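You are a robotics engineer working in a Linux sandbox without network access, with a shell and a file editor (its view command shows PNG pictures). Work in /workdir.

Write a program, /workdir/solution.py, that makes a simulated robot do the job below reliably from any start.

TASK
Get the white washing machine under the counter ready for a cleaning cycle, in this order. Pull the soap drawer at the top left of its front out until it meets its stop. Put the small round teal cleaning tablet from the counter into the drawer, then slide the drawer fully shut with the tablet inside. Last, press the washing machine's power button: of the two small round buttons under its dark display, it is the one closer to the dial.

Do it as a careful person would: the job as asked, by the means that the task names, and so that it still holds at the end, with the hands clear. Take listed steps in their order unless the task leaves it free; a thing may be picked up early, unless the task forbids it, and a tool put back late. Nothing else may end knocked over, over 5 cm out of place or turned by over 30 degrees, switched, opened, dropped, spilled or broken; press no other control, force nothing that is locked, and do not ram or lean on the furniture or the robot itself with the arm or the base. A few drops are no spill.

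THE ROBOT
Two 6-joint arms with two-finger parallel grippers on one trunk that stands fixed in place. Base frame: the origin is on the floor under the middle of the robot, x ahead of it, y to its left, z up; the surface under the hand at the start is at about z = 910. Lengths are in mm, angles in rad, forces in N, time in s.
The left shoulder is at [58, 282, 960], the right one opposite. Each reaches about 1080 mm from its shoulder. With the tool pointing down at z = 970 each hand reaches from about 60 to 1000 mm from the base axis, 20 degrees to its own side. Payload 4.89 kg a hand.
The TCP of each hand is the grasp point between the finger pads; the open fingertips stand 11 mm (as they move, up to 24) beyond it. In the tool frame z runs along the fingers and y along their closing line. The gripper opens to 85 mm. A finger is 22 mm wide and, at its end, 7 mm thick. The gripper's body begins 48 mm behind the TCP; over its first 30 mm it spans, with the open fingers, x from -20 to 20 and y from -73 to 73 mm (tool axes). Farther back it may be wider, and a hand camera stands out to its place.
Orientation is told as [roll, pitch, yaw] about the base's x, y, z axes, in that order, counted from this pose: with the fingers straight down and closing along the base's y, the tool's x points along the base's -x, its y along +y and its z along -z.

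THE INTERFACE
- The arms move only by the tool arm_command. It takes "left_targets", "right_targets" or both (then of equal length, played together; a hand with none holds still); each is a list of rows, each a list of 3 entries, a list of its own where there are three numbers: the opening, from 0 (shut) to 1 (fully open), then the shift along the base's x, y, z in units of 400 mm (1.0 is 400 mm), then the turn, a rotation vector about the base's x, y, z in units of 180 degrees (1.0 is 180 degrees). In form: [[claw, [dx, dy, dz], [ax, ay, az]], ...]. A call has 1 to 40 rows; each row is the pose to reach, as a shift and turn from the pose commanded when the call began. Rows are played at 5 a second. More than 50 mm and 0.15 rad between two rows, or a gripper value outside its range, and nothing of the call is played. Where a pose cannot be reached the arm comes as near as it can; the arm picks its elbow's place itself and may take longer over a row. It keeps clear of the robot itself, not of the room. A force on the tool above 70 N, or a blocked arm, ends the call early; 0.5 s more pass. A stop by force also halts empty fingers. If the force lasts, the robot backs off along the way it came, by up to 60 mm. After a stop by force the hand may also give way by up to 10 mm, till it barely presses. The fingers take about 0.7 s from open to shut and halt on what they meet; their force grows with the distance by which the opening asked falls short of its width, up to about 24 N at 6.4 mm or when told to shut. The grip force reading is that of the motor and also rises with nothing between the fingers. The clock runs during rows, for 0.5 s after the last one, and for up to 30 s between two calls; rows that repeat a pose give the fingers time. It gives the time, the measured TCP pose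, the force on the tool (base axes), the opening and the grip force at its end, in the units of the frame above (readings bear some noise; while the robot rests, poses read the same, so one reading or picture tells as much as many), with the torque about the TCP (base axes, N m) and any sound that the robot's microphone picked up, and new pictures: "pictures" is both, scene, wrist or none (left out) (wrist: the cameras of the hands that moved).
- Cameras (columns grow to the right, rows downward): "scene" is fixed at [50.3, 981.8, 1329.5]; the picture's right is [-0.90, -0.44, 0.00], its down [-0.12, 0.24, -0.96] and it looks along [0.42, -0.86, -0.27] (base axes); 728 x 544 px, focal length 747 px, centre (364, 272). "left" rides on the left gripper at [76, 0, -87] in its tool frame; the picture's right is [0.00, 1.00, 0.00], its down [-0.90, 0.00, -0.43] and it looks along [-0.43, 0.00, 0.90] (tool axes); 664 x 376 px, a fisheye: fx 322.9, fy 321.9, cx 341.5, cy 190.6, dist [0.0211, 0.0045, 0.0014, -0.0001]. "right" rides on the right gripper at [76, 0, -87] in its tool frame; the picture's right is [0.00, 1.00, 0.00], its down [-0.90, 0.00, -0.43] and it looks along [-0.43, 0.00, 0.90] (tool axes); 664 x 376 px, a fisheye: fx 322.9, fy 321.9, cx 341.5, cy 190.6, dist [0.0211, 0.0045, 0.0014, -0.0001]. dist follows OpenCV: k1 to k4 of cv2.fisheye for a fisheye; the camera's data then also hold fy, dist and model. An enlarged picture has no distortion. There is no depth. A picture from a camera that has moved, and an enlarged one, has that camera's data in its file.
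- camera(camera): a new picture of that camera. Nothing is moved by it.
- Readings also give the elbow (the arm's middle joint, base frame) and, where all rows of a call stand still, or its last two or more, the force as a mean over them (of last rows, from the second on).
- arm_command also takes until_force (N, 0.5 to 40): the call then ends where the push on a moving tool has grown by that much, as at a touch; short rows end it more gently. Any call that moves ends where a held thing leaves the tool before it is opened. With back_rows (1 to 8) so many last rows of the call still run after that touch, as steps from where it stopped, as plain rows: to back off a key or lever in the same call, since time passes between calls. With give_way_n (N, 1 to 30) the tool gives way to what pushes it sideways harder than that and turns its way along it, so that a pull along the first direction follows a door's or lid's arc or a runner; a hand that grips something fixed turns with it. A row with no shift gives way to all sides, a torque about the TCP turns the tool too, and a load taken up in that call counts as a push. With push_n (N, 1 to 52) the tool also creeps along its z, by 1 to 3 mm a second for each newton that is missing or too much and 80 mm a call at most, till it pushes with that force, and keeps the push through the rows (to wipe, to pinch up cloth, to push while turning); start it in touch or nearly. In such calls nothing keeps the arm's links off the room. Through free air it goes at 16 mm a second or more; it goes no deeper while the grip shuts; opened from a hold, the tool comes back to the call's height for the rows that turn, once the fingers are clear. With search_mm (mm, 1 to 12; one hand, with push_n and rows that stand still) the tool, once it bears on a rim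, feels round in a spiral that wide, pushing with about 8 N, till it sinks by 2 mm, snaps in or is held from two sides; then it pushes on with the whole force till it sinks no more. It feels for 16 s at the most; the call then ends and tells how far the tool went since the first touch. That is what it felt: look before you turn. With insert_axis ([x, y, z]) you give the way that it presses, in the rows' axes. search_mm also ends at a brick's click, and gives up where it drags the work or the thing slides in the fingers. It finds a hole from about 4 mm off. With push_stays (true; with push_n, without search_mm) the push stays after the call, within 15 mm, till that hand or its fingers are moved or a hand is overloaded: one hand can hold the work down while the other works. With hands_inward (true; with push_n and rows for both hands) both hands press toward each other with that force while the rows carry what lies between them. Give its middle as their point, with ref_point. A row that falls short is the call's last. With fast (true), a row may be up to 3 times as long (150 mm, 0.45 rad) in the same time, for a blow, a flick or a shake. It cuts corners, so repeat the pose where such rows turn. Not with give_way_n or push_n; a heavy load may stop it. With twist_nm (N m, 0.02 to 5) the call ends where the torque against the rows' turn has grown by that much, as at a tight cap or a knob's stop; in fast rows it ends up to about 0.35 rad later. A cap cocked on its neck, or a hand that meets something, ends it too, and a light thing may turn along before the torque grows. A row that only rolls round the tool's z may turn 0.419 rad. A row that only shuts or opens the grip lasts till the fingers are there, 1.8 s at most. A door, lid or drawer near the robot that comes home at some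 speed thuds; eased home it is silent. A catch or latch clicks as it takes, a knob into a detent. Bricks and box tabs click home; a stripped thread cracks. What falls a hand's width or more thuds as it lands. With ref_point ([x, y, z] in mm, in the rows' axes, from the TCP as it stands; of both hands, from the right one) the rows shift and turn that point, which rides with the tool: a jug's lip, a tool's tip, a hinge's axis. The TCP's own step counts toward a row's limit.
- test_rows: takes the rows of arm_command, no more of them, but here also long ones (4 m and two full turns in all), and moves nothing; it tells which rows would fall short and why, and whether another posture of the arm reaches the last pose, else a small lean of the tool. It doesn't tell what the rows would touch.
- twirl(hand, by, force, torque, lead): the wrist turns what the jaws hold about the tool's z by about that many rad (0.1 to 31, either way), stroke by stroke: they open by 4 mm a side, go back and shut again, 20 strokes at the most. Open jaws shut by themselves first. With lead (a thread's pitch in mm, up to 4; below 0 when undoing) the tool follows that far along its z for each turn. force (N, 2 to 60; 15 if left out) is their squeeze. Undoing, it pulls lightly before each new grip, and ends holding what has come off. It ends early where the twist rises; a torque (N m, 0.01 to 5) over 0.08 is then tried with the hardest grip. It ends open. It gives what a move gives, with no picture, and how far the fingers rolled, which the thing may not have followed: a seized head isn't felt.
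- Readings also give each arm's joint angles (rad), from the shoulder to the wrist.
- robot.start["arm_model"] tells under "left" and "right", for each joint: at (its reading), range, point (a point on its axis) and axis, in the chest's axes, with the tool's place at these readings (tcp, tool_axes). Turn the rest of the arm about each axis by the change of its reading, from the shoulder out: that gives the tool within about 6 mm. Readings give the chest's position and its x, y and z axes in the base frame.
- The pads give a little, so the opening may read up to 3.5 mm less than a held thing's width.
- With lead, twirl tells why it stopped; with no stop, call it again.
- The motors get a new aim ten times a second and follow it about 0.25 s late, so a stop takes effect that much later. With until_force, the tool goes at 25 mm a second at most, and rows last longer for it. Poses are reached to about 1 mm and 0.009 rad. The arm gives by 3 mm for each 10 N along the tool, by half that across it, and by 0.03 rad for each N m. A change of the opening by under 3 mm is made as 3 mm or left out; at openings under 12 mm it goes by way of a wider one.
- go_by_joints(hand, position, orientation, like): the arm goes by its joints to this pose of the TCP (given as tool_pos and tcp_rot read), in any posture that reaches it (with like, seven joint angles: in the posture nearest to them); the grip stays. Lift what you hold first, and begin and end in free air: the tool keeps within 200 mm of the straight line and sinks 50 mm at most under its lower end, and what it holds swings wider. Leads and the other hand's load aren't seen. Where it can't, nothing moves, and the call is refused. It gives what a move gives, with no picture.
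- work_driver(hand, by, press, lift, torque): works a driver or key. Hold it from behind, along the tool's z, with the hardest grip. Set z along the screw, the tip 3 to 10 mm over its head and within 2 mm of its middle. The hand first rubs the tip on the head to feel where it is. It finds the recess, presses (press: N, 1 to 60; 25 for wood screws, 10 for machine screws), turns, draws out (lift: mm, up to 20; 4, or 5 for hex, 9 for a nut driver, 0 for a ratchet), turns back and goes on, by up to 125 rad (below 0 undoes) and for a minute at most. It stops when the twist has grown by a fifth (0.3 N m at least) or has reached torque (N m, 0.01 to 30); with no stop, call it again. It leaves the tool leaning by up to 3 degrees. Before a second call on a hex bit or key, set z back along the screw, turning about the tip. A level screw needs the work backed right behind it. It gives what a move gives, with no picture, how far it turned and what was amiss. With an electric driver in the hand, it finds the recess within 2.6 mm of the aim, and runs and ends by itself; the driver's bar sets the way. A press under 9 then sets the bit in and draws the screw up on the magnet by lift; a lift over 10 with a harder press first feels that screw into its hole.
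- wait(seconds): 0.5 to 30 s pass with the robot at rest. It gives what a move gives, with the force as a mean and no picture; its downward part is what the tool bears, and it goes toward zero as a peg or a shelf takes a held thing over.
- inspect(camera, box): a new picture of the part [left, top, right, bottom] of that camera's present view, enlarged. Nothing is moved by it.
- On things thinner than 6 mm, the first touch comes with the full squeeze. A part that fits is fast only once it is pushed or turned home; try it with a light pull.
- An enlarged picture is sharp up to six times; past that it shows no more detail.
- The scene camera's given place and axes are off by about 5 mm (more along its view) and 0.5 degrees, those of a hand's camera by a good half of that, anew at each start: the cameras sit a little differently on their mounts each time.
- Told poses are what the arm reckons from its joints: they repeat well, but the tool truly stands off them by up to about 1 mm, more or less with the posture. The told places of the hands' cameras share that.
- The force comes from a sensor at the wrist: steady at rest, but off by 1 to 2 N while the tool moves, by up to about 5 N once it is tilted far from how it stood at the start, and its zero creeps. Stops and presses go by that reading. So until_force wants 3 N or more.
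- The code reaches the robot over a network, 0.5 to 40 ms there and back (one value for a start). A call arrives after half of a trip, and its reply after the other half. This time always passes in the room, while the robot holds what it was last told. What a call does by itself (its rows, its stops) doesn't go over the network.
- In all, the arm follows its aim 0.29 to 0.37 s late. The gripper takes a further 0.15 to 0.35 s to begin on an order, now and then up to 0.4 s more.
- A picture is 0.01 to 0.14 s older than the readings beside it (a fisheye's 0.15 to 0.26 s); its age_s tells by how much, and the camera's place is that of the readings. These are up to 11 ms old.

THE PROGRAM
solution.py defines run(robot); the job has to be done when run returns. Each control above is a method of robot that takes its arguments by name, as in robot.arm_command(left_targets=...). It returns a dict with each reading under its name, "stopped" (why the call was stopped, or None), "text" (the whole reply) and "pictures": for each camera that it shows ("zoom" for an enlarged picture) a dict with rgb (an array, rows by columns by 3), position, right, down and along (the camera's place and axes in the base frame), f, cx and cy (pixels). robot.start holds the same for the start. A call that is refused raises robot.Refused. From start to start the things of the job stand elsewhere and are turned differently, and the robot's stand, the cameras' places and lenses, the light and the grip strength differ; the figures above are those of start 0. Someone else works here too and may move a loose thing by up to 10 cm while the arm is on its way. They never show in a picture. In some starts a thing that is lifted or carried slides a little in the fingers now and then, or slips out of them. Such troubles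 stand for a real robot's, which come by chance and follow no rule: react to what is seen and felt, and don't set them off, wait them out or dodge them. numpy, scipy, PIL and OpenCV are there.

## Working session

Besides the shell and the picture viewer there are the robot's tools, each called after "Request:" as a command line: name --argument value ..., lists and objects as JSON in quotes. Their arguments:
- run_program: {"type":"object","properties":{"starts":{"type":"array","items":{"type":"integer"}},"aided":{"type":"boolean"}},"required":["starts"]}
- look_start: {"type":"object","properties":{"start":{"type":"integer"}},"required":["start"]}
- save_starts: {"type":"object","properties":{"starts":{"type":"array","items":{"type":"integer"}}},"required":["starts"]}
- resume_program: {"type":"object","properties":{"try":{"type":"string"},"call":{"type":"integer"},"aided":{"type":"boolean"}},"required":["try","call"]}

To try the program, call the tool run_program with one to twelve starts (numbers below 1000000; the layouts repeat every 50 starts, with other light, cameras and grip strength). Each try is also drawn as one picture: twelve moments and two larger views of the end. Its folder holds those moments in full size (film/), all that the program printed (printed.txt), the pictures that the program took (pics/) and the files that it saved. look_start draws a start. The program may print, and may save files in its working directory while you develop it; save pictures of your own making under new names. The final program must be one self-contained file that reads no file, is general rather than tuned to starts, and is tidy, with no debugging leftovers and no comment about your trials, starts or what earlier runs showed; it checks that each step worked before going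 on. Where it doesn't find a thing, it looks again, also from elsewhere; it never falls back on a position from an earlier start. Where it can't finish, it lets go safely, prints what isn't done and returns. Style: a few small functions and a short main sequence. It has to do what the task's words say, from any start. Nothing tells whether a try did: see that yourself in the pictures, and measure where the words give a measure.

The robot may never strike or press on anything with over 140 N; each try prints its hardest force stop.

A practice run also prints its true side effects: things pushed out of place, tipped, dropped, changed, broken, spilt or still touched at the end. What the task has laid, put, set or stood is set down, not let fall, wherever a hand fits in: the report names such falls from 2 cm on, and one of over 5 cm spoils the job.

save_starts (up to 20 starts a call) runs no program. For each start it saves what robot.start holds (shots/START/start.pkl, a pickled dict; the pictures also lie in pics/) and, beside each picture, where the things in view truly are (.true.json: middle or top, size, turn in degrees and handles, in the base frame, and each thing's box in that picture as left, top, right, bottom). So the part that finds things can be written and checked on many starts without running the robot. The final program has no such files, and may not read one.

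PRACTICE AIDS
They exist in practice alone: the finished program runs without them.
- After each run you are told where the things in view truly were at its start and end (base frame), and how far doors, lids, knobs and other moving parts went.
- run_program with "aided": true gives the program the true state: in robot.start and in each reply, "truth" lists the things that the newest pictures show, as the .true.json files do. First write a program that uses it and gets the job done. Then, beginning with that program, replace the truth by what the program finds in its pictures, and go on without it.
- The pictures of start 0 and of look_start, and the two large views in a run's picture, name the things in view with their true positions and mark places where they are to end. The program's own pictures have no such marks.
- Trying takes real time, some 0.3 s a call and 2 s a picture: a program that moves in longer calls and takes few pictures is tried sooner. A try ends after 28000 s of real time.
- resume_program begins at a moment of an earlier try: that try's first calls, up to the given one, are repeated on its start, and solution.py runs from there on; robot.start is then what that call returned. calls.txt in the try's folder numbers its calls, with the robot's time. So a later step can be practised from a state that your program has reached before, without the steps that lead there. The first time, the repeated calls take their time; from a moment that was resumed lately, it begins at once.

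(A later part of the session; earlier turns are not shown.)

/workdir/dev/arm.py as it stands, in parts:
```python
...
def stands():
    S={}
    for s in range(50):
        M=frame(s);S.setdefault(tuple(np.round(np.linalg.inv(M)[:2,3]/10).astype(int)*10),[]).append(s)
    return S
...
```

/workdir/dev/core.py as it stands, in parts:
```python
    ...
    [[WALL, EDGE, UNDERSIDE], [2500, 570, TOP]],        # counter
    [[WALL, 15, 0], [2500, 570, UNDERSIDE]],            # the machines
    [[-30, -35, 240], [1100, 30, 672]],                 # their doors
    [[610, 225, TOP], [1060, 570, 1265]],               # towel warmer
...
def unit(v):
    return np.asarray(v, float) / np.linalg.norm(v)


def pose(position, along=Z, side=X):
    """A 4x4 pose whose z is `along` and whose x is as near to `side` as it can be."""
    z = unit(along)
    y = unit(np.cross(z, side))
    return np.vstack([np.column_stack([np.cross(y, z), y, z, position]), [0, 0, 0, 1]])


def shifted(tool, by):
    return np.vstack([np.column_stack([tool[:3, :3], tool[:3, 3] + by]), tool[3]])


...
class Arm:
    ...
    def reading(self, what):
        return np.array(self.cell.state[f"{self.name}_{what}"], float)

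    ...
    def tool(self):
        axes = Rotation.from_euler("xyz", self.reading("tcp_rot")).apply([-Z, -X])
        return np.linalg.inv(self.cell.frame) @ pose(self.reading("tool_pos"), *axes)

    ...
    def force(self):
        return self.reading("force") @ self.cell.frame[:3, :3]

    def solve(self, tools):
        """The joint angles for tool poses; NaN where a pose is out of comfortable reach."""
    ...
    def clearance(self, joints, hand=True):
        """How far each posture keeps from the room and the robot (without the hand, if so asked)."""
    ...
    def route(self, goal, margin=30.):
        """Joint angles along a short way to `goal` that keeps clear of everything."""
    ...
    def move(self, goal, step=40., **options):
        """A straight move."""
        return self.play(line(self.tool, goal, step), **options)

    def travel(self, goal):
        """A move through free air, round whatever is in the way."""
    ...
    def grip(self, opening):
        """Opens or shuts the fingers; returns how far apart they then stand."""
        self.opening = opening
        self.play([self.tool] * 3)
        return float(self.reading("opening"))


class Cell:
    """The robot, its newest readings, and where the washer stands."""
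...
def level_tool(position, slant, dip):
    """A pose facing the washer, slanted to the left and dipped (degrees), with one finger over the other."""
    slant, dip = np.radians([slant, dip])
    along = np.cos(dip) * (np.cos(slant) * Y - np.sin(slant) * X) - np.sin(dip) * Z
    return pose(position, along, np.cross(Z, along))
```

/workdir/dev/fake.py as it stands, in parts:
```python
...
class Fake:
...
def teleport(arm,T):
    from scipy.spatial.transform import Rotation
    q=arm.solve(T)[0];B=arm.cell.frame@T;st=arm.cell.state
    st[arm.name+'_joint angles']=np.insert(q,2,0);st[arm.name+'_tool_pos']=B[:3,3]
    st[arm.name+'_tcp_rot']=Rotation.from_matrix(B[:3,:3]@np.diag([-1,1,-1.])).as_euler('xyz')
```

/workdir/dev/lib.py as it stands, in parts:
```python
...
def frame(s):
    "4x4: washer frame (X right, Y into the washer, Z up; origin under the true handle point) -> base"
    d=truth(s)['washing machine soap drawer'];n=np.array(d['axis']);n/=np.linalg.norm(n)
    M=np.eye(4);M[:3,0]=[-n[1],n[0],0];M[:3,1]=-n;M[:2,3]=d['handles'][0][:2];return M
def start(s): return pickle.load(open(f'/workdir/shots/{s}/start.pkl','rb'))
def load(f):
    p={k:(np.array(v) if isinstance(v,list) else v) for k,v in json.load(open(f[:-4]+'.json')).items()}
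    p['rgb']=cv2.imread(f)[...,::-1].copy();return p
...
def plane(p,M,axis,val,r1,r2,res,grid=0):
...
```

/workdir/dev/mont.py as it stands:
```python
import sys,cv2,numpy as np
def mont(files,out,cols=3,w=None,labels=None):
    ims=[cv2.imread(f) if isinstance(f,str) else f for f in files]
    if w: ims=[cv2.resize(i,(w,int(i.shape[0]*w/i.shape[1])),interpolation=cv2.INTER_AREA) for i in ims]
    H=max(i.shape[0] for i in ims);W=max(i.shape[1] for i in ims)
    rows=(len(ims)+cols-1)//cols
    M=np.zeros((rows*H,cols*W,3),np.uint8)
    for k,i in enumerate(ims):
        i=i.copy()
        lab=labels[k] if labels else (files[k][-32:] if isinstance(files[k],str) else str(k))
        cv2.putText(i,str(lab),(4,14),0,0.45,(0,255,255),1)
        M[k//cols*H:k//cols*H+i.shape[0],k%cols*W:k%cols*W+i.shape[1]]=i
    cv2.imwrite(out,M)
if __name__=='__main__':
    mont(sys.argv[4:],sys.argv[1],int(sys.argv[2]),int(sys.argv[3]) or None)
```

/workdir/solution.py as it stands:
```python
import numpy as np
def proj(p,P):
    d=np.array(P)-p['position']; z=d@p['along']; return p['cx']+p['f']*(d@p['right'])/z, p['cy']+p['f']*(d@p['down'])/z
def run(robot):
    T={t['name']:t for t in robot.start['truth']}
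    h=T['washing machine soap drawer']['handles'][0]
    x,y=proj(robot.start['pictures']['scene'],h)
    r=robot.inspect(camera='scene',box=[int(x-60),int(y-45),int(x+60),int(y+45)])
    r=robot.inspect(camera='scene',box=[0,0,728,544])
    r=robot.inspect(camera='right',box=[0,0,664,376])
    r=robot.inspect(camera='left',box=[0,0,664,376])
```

View /workdir/dev/m1.png

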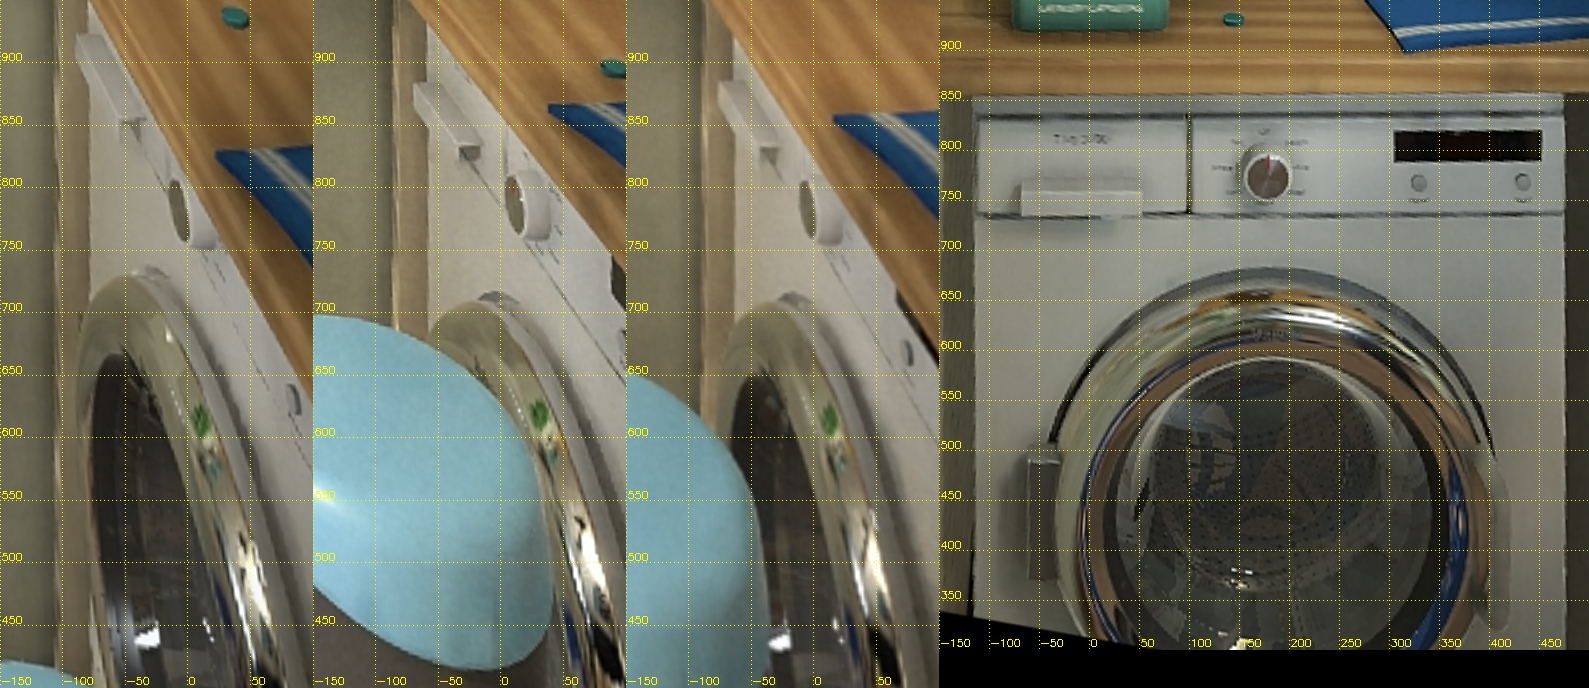

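```bash
cd /workdir/dev; sed -i 's/\[\[-30, -35, 240\], \[1100, 30, 672\]\]/[[-30, -25, 240], [1100, 30, 668]]/; s/\[\[WALL, 15, 0\]/[[WALL, 20, 0]/' core.py
cat > t2.py <<'E'
from core import *;from fake import *;import time,itertools
from arm import stands
for st,ss in stands().items():
    s=ss[0];c=Cell(Fake(s));c.frame=frame(s);a=c.right;print(tuple(map(int,st)))
    for dip in (0,5,10):
        print('  dip',dip,end=': ')
        for sl in range(18,38,2):
            T=[level_tool([42,-5-o,752],sl,dip) for o in (0,50,100,150,205,230)];q=a.solve(T)
            print(f"{sl}:{a.clearance(q,False).min():.0f}/{q[:,2].min():.2f}/{q[:,4].max():.2f}" if np.isfinite(q).all() else '-',end=' ')
        print()
E
python3 t2.py
```

```text
(560, -620)
  dip 0: - 20:23/0.72/2.86 22:25/0.77/2.82 24:22/0.82/2.78 26:19/0.87/2.74 28:15/0.91/2.70 30:11/0.95/2.66 32:8/0.99/2.62 34:3/1.03/2.58 36:-1/1.06/2.54 
  dip 5: - 20:31/0.95/2.84 22:28/0.97/2.81 24:25/1.00/2.77 26:22/1.02/2.73 28:18/1.05/2.69 30:15/1.08/2.65 32:11/1.11/2.61 34:7/1.14/2.57 36:2/1.17/2.53 
  dip 10: 18:41/1.05/2.84 20:38/1.08/2.81 22:35/1.10/2.77 24:32/1.13/2.74 26:29/1.15/2.70 28:25/1.17/2.67 30:22/1.20/2.63 32:18/1.22/2.59 34:15/1.24/2.55 36:11/1.26/2.51 
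(610, -670)
  dip 0: 18:23/0.29/2.83 20:29/0.40/2.79 22:27/0.49/2.75 24:24/0.56/2.71 26:21/0.62/2.67 28:17/0.68/2.63 30:14/0.73/2.59 32:10/0.77/2.54 34:6/0.80/2.50 36:1/0.84/2.46 
  dip 5: 18:35/0.59/2.81 20:33/0.64/2.78 22:30/0.69/2.74 24:27/0.73/2.70 26:24/0.77/2.66 28:21/0.81/2.62 30:17/0.84/2.58 32:13/0.88/2.54 34:9/0.91/2.50 36:5/0.94/2.45 
  dip 10: 18:43/0.74/2.78 20:40/0.78/2.74 22:37/0.81/2.71 24:34/0.85/2.67 26:31/0.88/2.63 28:28/0.91/2.60 30:24/0.94/2.56 32:21/0.97/2.52 34:17/0.99/2.48 36:13/1.02/2.44 
(610, -720)
  dip 0: - 20:33/0.36/2.72 22:30/0.44/2.68 24:27/0.51/2.64 26:24/0.56/2.60 28:21/0.62/2.56 30:17/0.66/2.51 32:13/0.70/2.47 34:9/0.74/2.43 36:5/0.77/2.39 
  dip 5: 18:39/0.51/2.75 20:37/0.57/2.71 22:34/0.62/2.67 24:31/0.67/2.63 26:28/0.71/2.59 28:24/0.75/2.55 30:21/0.78/2.51 32:17/0.82/2.47 34:13/0.85/2.42 36:9/0.88/2.38 
  dip 10: 18:46/0.67/2.72 20:44/0.71/2.68 22:41/0.75/2.65 24:38/0.79/2.61 26:35/0.82/2.57 28:32/0.85/2.53 30:28/0.88/2.49 32:25/0.91/2.45 34:21/0.94/2.41 36:17/0.96/2.37 
(660, -670)
  dip 0: - - - - - - 30:12/0.26/2.59 32:8/0.36/2.55 34:4/0.43/2.51 36:-0/0.49/2.46 
  dip 5: - - - 24:26/0.26/2.70 26:23/0.36/2.66 28:19/0.43/2.62 30:16/0.50/2.58 32:12/0.55/2.54 34:8/0.60/2.50 36:3/0.64/2.46 
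  dip 10: 18:42/0.29/2.78 20:39/0.37/2.74 22:36/0.44/2.71 24:33/0.50/2.67 26:30/0.55/2.64 28:27/0.60/2.60 30:23/0.64/2.56 32:19/0.68/2.52 34:16/0.72/2.48 36:12/0.75/2.44 
(660, -620)
  dip 0: - - - - - - - 32:6/0.26/2.61 34:1/0.38/2.57 36:-3/0.46/2.53 
  dip 5: - - - 24:18/0.26/2.76 26:20/0.35/2.72 28:16/0.43/2.69 30:13/0.49/2.65 32:9/0.55/2.61 34:4/0.61/2.57 36:-0/0.66/2.53 
  dip 10: 18:39/0.40/2.83 20:36/0.46/2.80 22:33/0.52/2.77 24:30/0.57/2.73 26:27/0.62/2.70 28:24/0.66/2.66 30:20/0.69/2.62 32:16/0.73/2.59 34:12/0.77/2.55 36:9/0.80/2.51 
(610, -620)
  dip 0: - 20:3/0.25/2.85 22:24/0.38/2.82 24:21/0.47/2.78 26:18/0.54/2.74 28:14/0.61/2.70 30:10/0.67/2.66 32:6/0.72/2.62 34:2/0.77/2.58 36:-2/0.82/2.54 
  dip 5: 18:31/0.62/2.88 20:30/0.65/2.84 22:27/0.69/2.80 24:24/0.73/2.77 26:21/0.76/2.73 28:17/0.80/2.69 30:13/0.84/2.65 32:9/0.88/2.61 34:5/0.91/2.57 36:1/0.95/2.53 
  dip 10: 18:40/0.79/2.83 20:37/0.83/2.80 22:34/0.86/2.77 24:31/0.89/2.74 26:28/0.92/2.70 28:24/0.95/2.66 30:21/0.98/2.63 32:17/1.00/2.59 34:13/1.03/2.55 36:10/1.06/2.51 
(660, -720)
  dip 0: - - - - - - - - 34:8/0.32/2.44 36:3/0.39/2.40 
  dip 5: - - - - - 28:23/0.33/2.56 30:19/0.40/2.52 32:15/0.46/2.47 34:11/0.52/2.43 36:7/0.56/2.39 
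  dip 10: - - 22:40/0.33/2.65 24:37/0.40/2.61 26:34/0.47/2.57 28:30/0.52/2.54 30:27/0.57/2.50 32:23/0.61/2.46 34:19/0.65/2.42 36:16/0.68/2.38 
(760, -820)
  dip 0: 18:38/1.23/2.71 20:41/1.26/2.66 22:38/1.28/2.62 24:36/1.31/2.58 26:33/1.33/2.54 28:30/1.35/2.49 30:27/1.37/2.45 32:24/1.39/2.40 34:20/1.41/2.35 36:17/1.42/2.31 
  dip 5: 18:46/1.32/2.70 20:46/1.34/2.65 22:43/1.36/2.61 24:41/1.38/2.57 26:38/1.40/2.53 28:35/1.42/2.48 30:32/1.44/2.44 32:29/1.46/2.39 34:25/1.47/2.35 36:22/1.49/2.30 
  dip 10: 18:55/1.39/2.67 20:53/1.41/2.63 22:50/1.43/2.59 24:48/1.45/2.55 26:45/1.47/2.51 28:42/1.49/2.47 30:40/1.50/2.42 32:36/1.52/2.38 34:33/1.53/2.33 36:30/1.55/2.29 
```

```bash
cd /workdir/dev; python3 - <<'E'
s=open('core.py').read()
s=s.replace("return pose(position, along, np.cross(Z, along))\n","return pose(position, along, -X)\n")
open('core.py','w').write(s)
E
cat > aid.py <<'E'


def true_frame(things):
    d=[t for t in things if t['name']=='washing machine soap drawer'][0];n=unit(d['axis'])
    M=np.eye(4);M[:3,0]=[-n[1],n[0],0];M[:3,1]=-n;M[:2,3]=d['handles'][0][:2]+n[:2]*d['now']*-1;return M
def true_of(cell,name):
    return [t for t in cell.state['truth'] if name in t['name']][0]
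def show(arm,tag=''):
    s=arm.cell.state
    try: now=true_of(arm.cell,'soap drawer')['now']
    except Exception: now=None
    print(tag,'t',s['clock'],'tcp',arm.tool[:3,3].round(1),'F',arm.force.round(1),'open',arm.reading('opening'),arm.reading('grasp_force'),'drawer',now,'stop',s['stopped'],[l for l in s['text'].split('\n') if not l.startswith(('left','right_','right joints','chest','clock'))])
E
cat > x1.py <<'E'


def run(robot):
    cell=Cell(robot);cell.frame=true_frame(robot.start['truth']);a=cell.right
    a.opening=85
    a.travel(pose([300,-215,900],[-.2,1,-1],-Z));show(a,'look')
    robot.camera(camera='right');robot.inspect(camera='right',box=[0,0,664,376])
    a.opening=45
    a.travel(level_tool([42,-60,752],27,7));show(a,'pre')
    robot.camera(camera='right');robot.camera(camera='scene')
    a.move(level_tool([42,12,752],27,7),step=5,until_force=5);show(a,'touch')
    a.move(shifted(a.tool,-5*Y));show(a,'back')
    a.grip(0);show(a,'grip')
    robot.camera(camera='right');robot.camera(camera='scene')
    for k in range(4):
        a.move(shifted(a.tool,-10*Y),step=5);show(a,'pull')
    for k in range(5):
        st=a.move(shifted(a.tool,-40*Y),step=5,until_force=25);show(a,'pull')
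        if st: break
    robot.camera(camera='right');robot.camera(camera='scene')
    a.grip(45);show(a,'open')
    a.move(shifted(a.tool,-40*Y+20*X));show(a,'off')
    cell.obstacles['drawer']=np.array([[[-105,-200,720],[110,30,830]]])
    a.opening=85
    a.travel(pose([60,-110,900],[-.3,0,-1],X));show(a,'above')
    robot.camera(camera='right');robot.inspect(camera='right',box=[0,0,664,376]);robot.camera(camera='scene')
E
cat core.py aid.py x1.py > ../solution.py
cat > t1.py <<'E'
from core import *;from fake import *;import time
for s in (0,5,8,17,20,21,24,30,39,40,48):
    c=Cell(Fake(s));c.frame=frame(s);a=c.right;print(s,end=' ')
    for g in (pose([300,-215,900],[-.2,1,-1],-Z),level_tool([42,-60,752],27,7),level_tool([62,-245,752],27,7),pose([60,-110,900],[-.3,0,-1],X)):
        t=time.time()
        try:
            w=a.route(g);print(len(w),a.clearance(w)[[0,-1]].round(),a.clearance(w).min().round(),round(time.time()-t,1),end=' | ');teleport(a,g)
        except Trouble as e: print(e,a.solve(g).round(2),a.clearance(a.solve(g)),end=' | ')
    print()
E
python3 t1.py
```

```text
0 54 [123.  74.] 37.0 0.0 | 47 [74. 60.] 60.0 0.0 | 11 [68. 49.] 49.0 0.0 | 61 [50. 34.] 31.0 0.1 | 
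5 50 [125.  75.] 43.0 0.0 | 47 [75. 60.] 58.0 0.0 | 10 [68. 56.] 56.0 0.0 | 59 [57. 34.] 32.0 0.1 | 
8 58 [103.  74.] 43.0 0.0 | 47 [74. 60.] 60.0 0.0 | 11 [68. 49.] 49.0 0.0 | 61 [50. 34.] 31.0 0.1 | 
17 51 [135.  78.] 78.0 0.0 | 47 [78. 60.] 54.0 0.0 | 12 [68. 63.] 63.0 0.0 | 58 [64. 34.] 31.0 0.1 | 
20 46 [141.  75.] 75.0 0.0 | 49 [75. 60.] 60.0 0.0 | 11 [68. 56.] 56.0 0.0 | 57 [57. 34.] 30.0 0.0 | 
21 47 [138.  74.] 74.0 0.0 | 50 [74. 60.] 60.0 0.0 | 10 [68. 50.] 50.0 0.0 | 59 [51. 34.] 31.0 0.0 | 
24 56 [128.  74.] 64.0 0.0 | 47 [74. 60.] 60.0 0.0 | 10 [68. 49.] 49.0 0.0 | 60 [50. 34.] 33.0 0.1 | 
30 43 [140.  77.] 77.0 0.0 | 48 [77. 60.] 55.0 0.0 | 13 [68. 63.] 63.0 0.0 | 56 [63. 34.] 33.0 0.1 | 
39 52 [139.  50.] 40.0 0.0 | 50 [51. 60.] 51.0 0.0 | 10 [68. 50.] 50.0 0.0 | 59 [51. 34.] 31.0 0.0 | 
40 44 [42. 86.] 34.0 0.1 | 46 [86. 60.] 41.0 0.0 | 12 [68. 70.] 68.0 0.0 | 63 [71. 34.] 33.0 0.1 | 
48 46 [146.  74.] 59.0 0.0 | 50 [74. 60.] 60.0 0.0 | 10 [68. 50.] 50.0 0.0 | 59 [51. 34.] 31.0 0.0 | 
```

Request:
run_program --starts '[0]' --aided true

```text
start 0: the program ran to its end; ended at 38 s after 28 calls; force stops 0; side effects: none; picture: runs/006_start0/film.png
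truly, at the start (base frame, mm): washing machine soap drawer middle [907.0, -121.0, 770.0], slid to 0.0 (shut 0.0, open 200.0); cleaning tablet middle [900.0, -449.0, 913.0], turned -172.0 degrees; washing machine power button middle [611.0, -300.0, 760.0], slid to -0.0 (shut 0.0, open 2.0); flannel middle [622.0, -440.0, 913.0], its own corners [[598.0, -251.0, 913.0], [438.0, -457.0, 913.0], [644.0, -621.0, 913.0], [803.0, -415.0, 913.0]], 100% lying open; dosing cup middle [951.0, -371.0, 940.0], turned -135.0 degrees; washing machine start button middle [536.0, -374.0, 760.0], slid to -0.0 (shut 0.0, open 2.0); baby bib middle [340.0, 239.0, 1356.0], its own corners [[279.0, 278.0, 1318.0], [376.0, 185.0, 1310.0], [410.0, 195.0, 1343.0], [299.0, 303.0, 1333.0]], 25% lying open; radio middle [949.0, -624.0, 1006.0], turned -135.0 degrees; towel warmer door middle [415.0, -798.0, 1109.0], turned to 0.0 degrees (shut 0.0, open 110.0); tumble dryer water tank middle [429.0, -559.0, 768.0], slid to 0.0 (shut 0.0, open 200.0); washing machine program dial middle [715.0, -184.0, 776.0], turned to 0.0 degrees (shut 0.0, open 315.0)
truly, at the end (base frame, mm): washing machine soap drawer middle [766.0, 19.0, 770.0], slid to 198.9 (shut 0.0, open 200.0); cleaning tablet middle [900.0, -449.0, 913.0], turned -172.0 degrees; washing machine power button middle [611.0, -300.0, 760.0], slid to -0.0 (shut 0.0, open 2.0); washing machine program dial middle [715.0, -184.0, 776.0], turned to 0.0 degrees (shut 0.0, open 315.0); capsule tub middle [979.0, -202.0, 935.0], turned -135.0 degrees; baby bib middle [340.0, 239.0, 1356.0], its own corners [[279.0, 278.0, 1318.0], [376.0, 185.0, 1310.0], [410.0, 195.0, 1343.0], [299.0, 303.0, 1333.0]], 25% lying open; washing machine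 start button middle [536.0, -374.0, 760.0], slid to -0.0 (shut 0.0, open 2.0); dosing cup middle [951.0, -371.0, 940.0], turned -135.0 degrees; flannel middle [622.0, -440.0, 913.0], its own corners [[598.0, -251.0, 913.0], [438.0, -457.0, 913.0], [644.0, -621.0, 913.0], [803.0, -415.0, 913.0]], 100% lying open
truly, parts that move: washing machine soap drawer slides from 0 (shut) to 200 (open) mm: 0 at the start, 0 to 200 on the way, 198.9 at the end; washing machine power button slides from 0 (shut) to 2 (open) mm: -0 at the start, -0 to -0 on the way, -0 at the end; washing machine start button slides from 0 (shut) to 2 (open) mm: -0 at the start, -0 to -0 on the way, -0 at the end; towel warmer door turns from 0 (shut) to 110 (open) degrees: 0 at the start, 0 to 0 on the way, 0 at the end; tumble dryer water tank slides from 0 (shut) to 200 (open) mm: 0 at the start, 0 to 0 on the way, 0 at the end; washing machine program dial turns from 0 (shut) to 315 (open) degrees: 0 at the start, 0 to 0 on the way, 0 at the end; washing machine door turns from 0 (shut) to 130 (open) degrees: 0 at the start, 0 to 0 on the way, 0 at the end
look t 3.1 tcp [ 300.4 -215.5  899.9] F [-0.5  0.4  1.3] open 85.2 0.1 drawer 0.0 stop None []
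pre t 6.9 tcp [ 41.6 -59.3 752.2] F [-0.8 -0.8  2.1] open 45.2 0.2 drawer 0.0 stop None []
touch t 10.3 tcp [ 41.6  -3.9 751.9] F [-0.6 -1.1  0.6] open 45.2 0.0 drawer -0.0 stop stopped in row 14 (right hand): the force on the tool changed by as much as was asked; the commanded pose now lies on the row's line, as far along as the tool got ["stopped in row 14 (right hand): the force on the tool changed by as much as was asked; the commanded pose now lies on the row's line, as far along as the tool got"]
back t 11.1 tcp [ 41.6  -8.2 752.1] F [-1.   0.7  1.6] open 45.2 0.1 drawer -0.0 stop None []
grip t 12.9 tcp [ 42.2  -8.1 757.7] F [ 0.6  0.2 14.4] open 26.0 23.1 drawer 0.0 stop None []
pull t 14.2 tcp [ 42.3 -19.2 757.5] F [ 1.   1.1 13.3] open 26.0 24.1 drawer 10.8 stop None []
pull t 15.4 tcp [ 42.1 -28.2 757.5] F [-0.2  1.6 15.4] open 26.0 24.1 drawer 20.1 stop None []
pull t 16.6 tcp [ 42.2 -39.  757.4] F [ 0.6  1.5 14.6] open 26.0 23.8 drawer 30.6 stop None []
pull t 17.8 tcp [ 42.3 -48.4 757.7] F [ 0.6  0.8 15.8] open 26.0 24.0 drawer 40.1 stop None []
pull t 20.2 tcp [ 42.1 -88.8 757.5] F [ 0.4  1.4 16.1] open 26.0 23.8 drawer 80.6 stop None []
pull t 22.7 tcp [  42.5 -128.8  757.4] F [-1.1  1.2 16.9] open 26.0 23.8 drawer 120.3 stop None []
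pull t 25.1 tcp [  42.  -168.7  757.4] F [ 1.1  0.8 17.6] open 26.0 24.0 drawer 160.3 stop None []
pull t 27.5 tcp [  42.  -208.5  757.4] F [-0.1  3.4 16.7] open 26.0 23.8 drawer 200.0 stop None []
pull t 29.0 tcp [  41.8 -209.8  757.5] F [-2.4 -1.   1.4] open 25.6 24.1 drawer 199.4 stop stopped in row 5 (right hand): the force on the tool changed by as much as was asked; the commanded pose now lies on the row's line, as far along as the tool got ["stopped in row 5 (right hand): the force on the tool changed by as much as was asked; the commanded pose now lies on the row's line, as far along as the tool got"]
open t 30.6 tcp [  42.1 -208.6  757.3] F [-1.3  0.1  2. ] open 45.2 0.1 drawer 198.9 stop None []
off t 31.6 tcp [  62.  -248.5  757.3] F [-0.9  0.2  2.1] open 45.2 0.0 drawer 198.9 stop None []
above t 38.1 tcp [  60.  -110.9  900. ] F [-0.6 -0.1 -0.7] open 85.2 0.0 drawer 198.9 stop None []
```

```bash
cd /workdir; ls runs/006_start0/pics/*.png | xargs -n1 basename | tr '\n' ' '; python3 dev/mont.py dev/m1.png 3 600 $(ls runs/006_start0/pics/*.png | grep -v 000_ | grep -v scene) $(ls runs/006_start0/pics/*scene.png | sed -n 3,4p)
```

```text
000_left.png 000_right.png 000_scene.png 002_right.png 003_zoom.png 006_right.png 007_scene.png 012_right.png 013_scene.png 025_right.png 026_scene.png 031_right.png 032_zoom.png 033_scene.png 
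```

View /workdir/dev/m1.png

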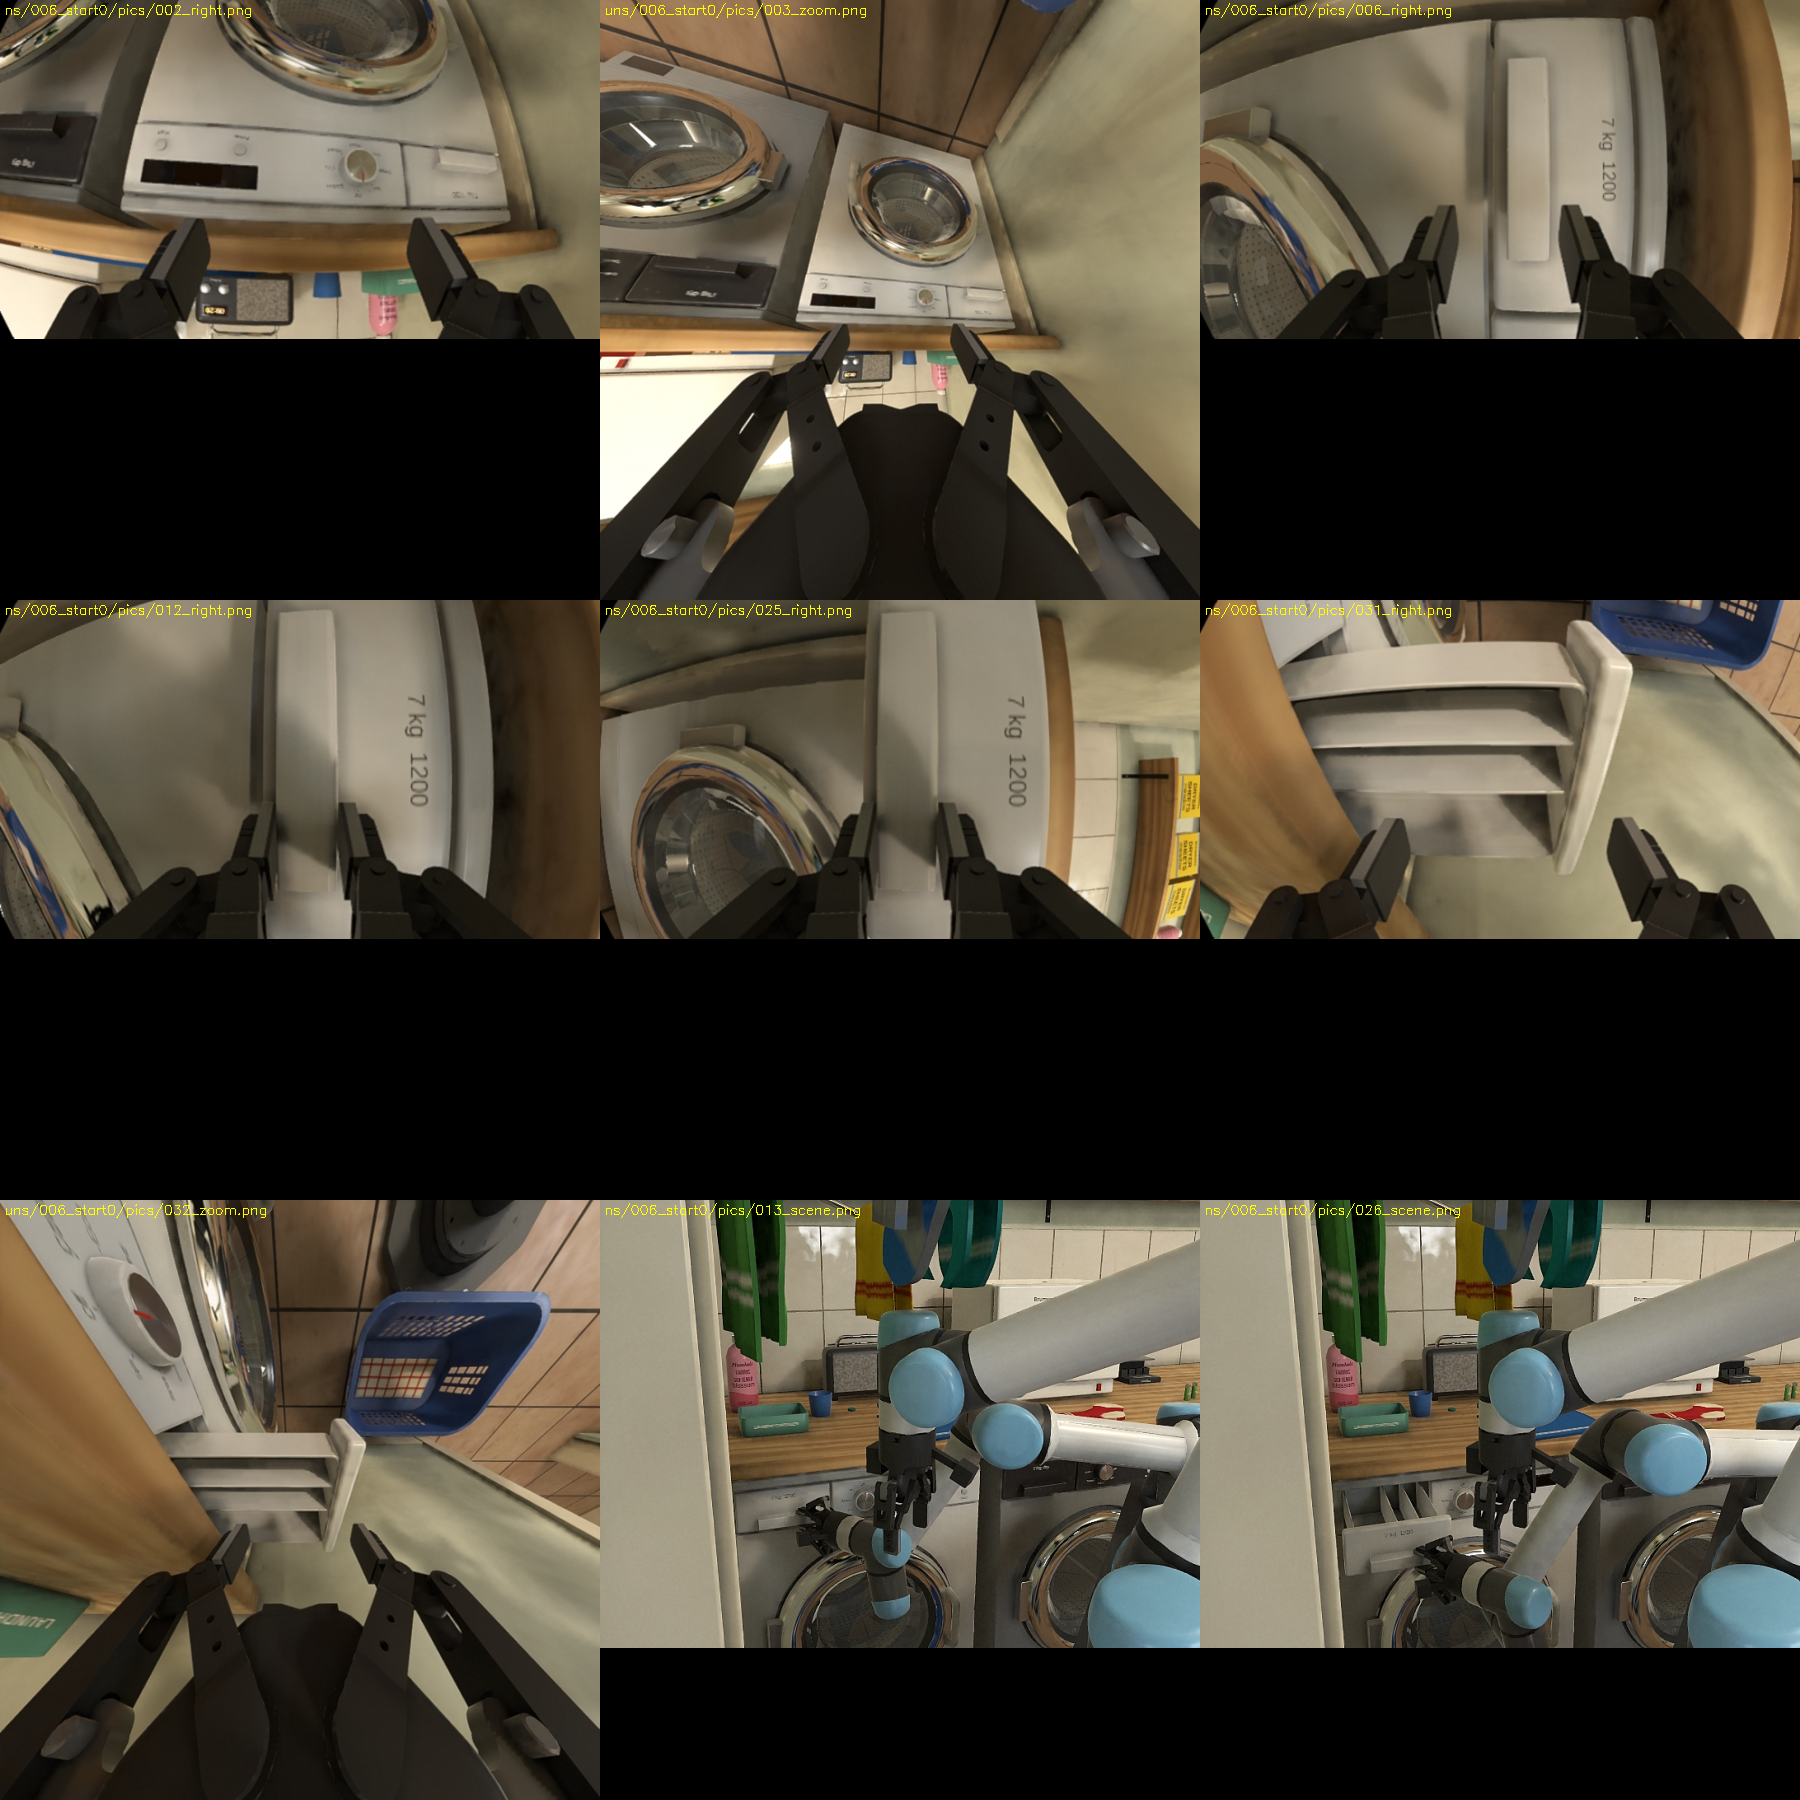

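```bash
cd /workdir/dev; cat > x2.py <<'E'


def run(robot):
    cell=Cell(robot);cell.frame=true_frame(robot.start['truth']);a=cell.right
    cell.obstacles['drawer']=np.array([[[-105,-200,720],[110,30,830]]])
    for g in (pose([-45,-110,900],[-.25,0,-1],X),pose([-10,-110,900],[-.25,0,-1],X),pose([0,-200,900],[-.25,.5,-1],-Y)):
        a.travel(g);show(a,'above')
        robot.inspect(camera='right',box=[130,0,530,300])
E
cat core.py aid.py x2.py > ../solution.py; tail -5 ../runs/006_start0/calls.txt
```

```text
24 31.6 s arm_command
25 38.1 s arm_command
26 38.1 s camera
27 38.1 s inspect
28 38.1 s camera
```

Request:
resume_program --try "runs/006_start0" --call 26 --aided true

```text
start 0: the program ran to its end; ended at 47 s after 6 calls; force stops 0; side effects: none; picture: runs/007_start0/film.png
truly, at the start (base frame, mm): washing machine soap drawer middle [907.0, -121.0, 770.0], slid to 0.0 (shut 0.0, open 200.0); cleaning tablet middle [900.0, -449.0, 913.0], turned -172.0 degrees; washing machine power button middle [611.0, -300.0, 760.0], slid to -0.0 (shut 0.0, open 2.0); flannel middle [622.0, -440.0, 913.0], its own corners [[598.0, -251.0, 913.0], [438.0, -457.0, 913.0], [644.0, -621.0, 913.0], [803.0, -415.0, 913.0]], 100% lying open; dosing cup middle [951.0, -371.0, 940.0], turned -135.0 degrees; washing machine start button middle [536.0, -374.0, 760.0], slid to -0.0 (shut 0.0, open 2.0); baby bib middle [340.0, 239.0, 1356.0], its own corners [[279.0, 278.0, 1318.0], [376.0, 185.0, 1310.0], [410.0, 195.0, 1343.0], [299.0, 303.0, 1333.0]], 25% lying open; radio middle [949.0, -624.0, 1006.0], turned -135.0 degrees; towel warmer door middle [415.0, -798.0, 1109.0], turned to 0.0 degrees (shut 0.0, open 110.0); tumble dryer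 water tank middle [429.0, -559.0, 768.0], slid to 0.0 (shut 0.0, open 200.0); washing machine program dial middle [715.0, -184.0, 776.0], turned to 0.0 degrees (shut 0.0, open 315.0)
truly, at the end (base frame, mm): washing machine soap drawer middle [766.0, 19.0, 770.0], slid to 198.9 (shut 0.0, open 200.0); cleaning tablet middle [900.0, -449.0, 913.0], turned -172.0 degrees; washing machine power button middle [611.0, -300.0, 760.0], slid to -0.0 (shut 0.0, open 2.0); washing machine program dial middle [715.0, -184.0, 776.0], turned to 0.0 degrees (shut 0.0, open 315.0); baby bib middle [340.0, 239.0, 1356.0], its own corners [[279.0, 278.0, 1318.0], [376.0, 185.0, 1310.0], [410.0, 195.0, 1343.0], [299.0, 303.0, 1333.0]], 25% lying open; capsule tub middle [979.0, -202.0, 935.0], turned -135.0 degrees; duster middle [545.0, 33.0, 1317.0], its own corners [[462.0, 93.0, 1228.0], [592.0, -39.0, 1233.0], [629.0, -15.0, 1221.0], [489.0, 103.0, 1228.0]], 18% lying open
truly, parts that move: washing machine soap drawer slides from 0 (shut) to 200 (open) mm: 0 at the start, 0 to 200 on the way, 198.9 at the end; washing machine power button slides from 0 (shut) to 2 (open) mm: -0 at the start, -0 to -0 on the way, -0 at the end; washing machine start button slides from 0 (shut) to 2 (open) mm: -0 at the start, -0 to -0 on the way, -0 at the end; towel warmer door turns from 0 (shut) to 110 (open) degrees: 0 at the start, 0 to 0 on the way, 0 at the end; tumble dryer water tank slides from 0 (shut) to 200 (open) mm: 0 at the start, 0 to 0 on the way, 0 at the end; washing machine program dial turns from 0 (shut) to 315 (open) degrees: 0 at the start, 0 to 0 on the way, 0 at the end; washing machine door turns from 0 (shut) to 130 (open) degrees: 0 at the start, 0 to 0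 on the way, 0 at the end
above t 39.4 tcp [ -45.5 -110.1  900.1] F [-0.7  0.3 -0.1] open 85.2 0.2 drawer 198.9 stop None []
above t 41.1 tcp [ -10.8 -109.5  900.1] F [-0.6  0.6 -0.8] open 85.2 0.0 drawer 198.9 stop None []
above t 46.6 tcp [   1.3 -200.7  899.8] F [-0.5  0.5  0.8] open 85.2 0.1 drawer 198.9 stop None []
```

```bash
cd /workdir/dev; cat > meas.py <<'E'
import sys;sys.path.insert(0,'/workdir/dev')
from lib import *;from mont import mont
M=frame(0);fs=sorted(glob.glob('../runs/007_start0/pics/*zoom.png'));ps=[load(f) for f in fs]
for p in ps: print(((p['position']-M[:3,3])@M[:3,:3]).round())
ims=[plane(p,M,2,z,(-130,130),(-220,20),.5,20) for z in(805,) for p in ps]+[plane(p,M,2,z,(-130,130),(-220,20),.5,20) for z in(733,) for p in ps]
mont(ims,'m1.png',3)
E
python3 meas.py
```

```text
[  49. -111.  966.]
[  85. -111.  966.]
[  12. -308.  943.]
```

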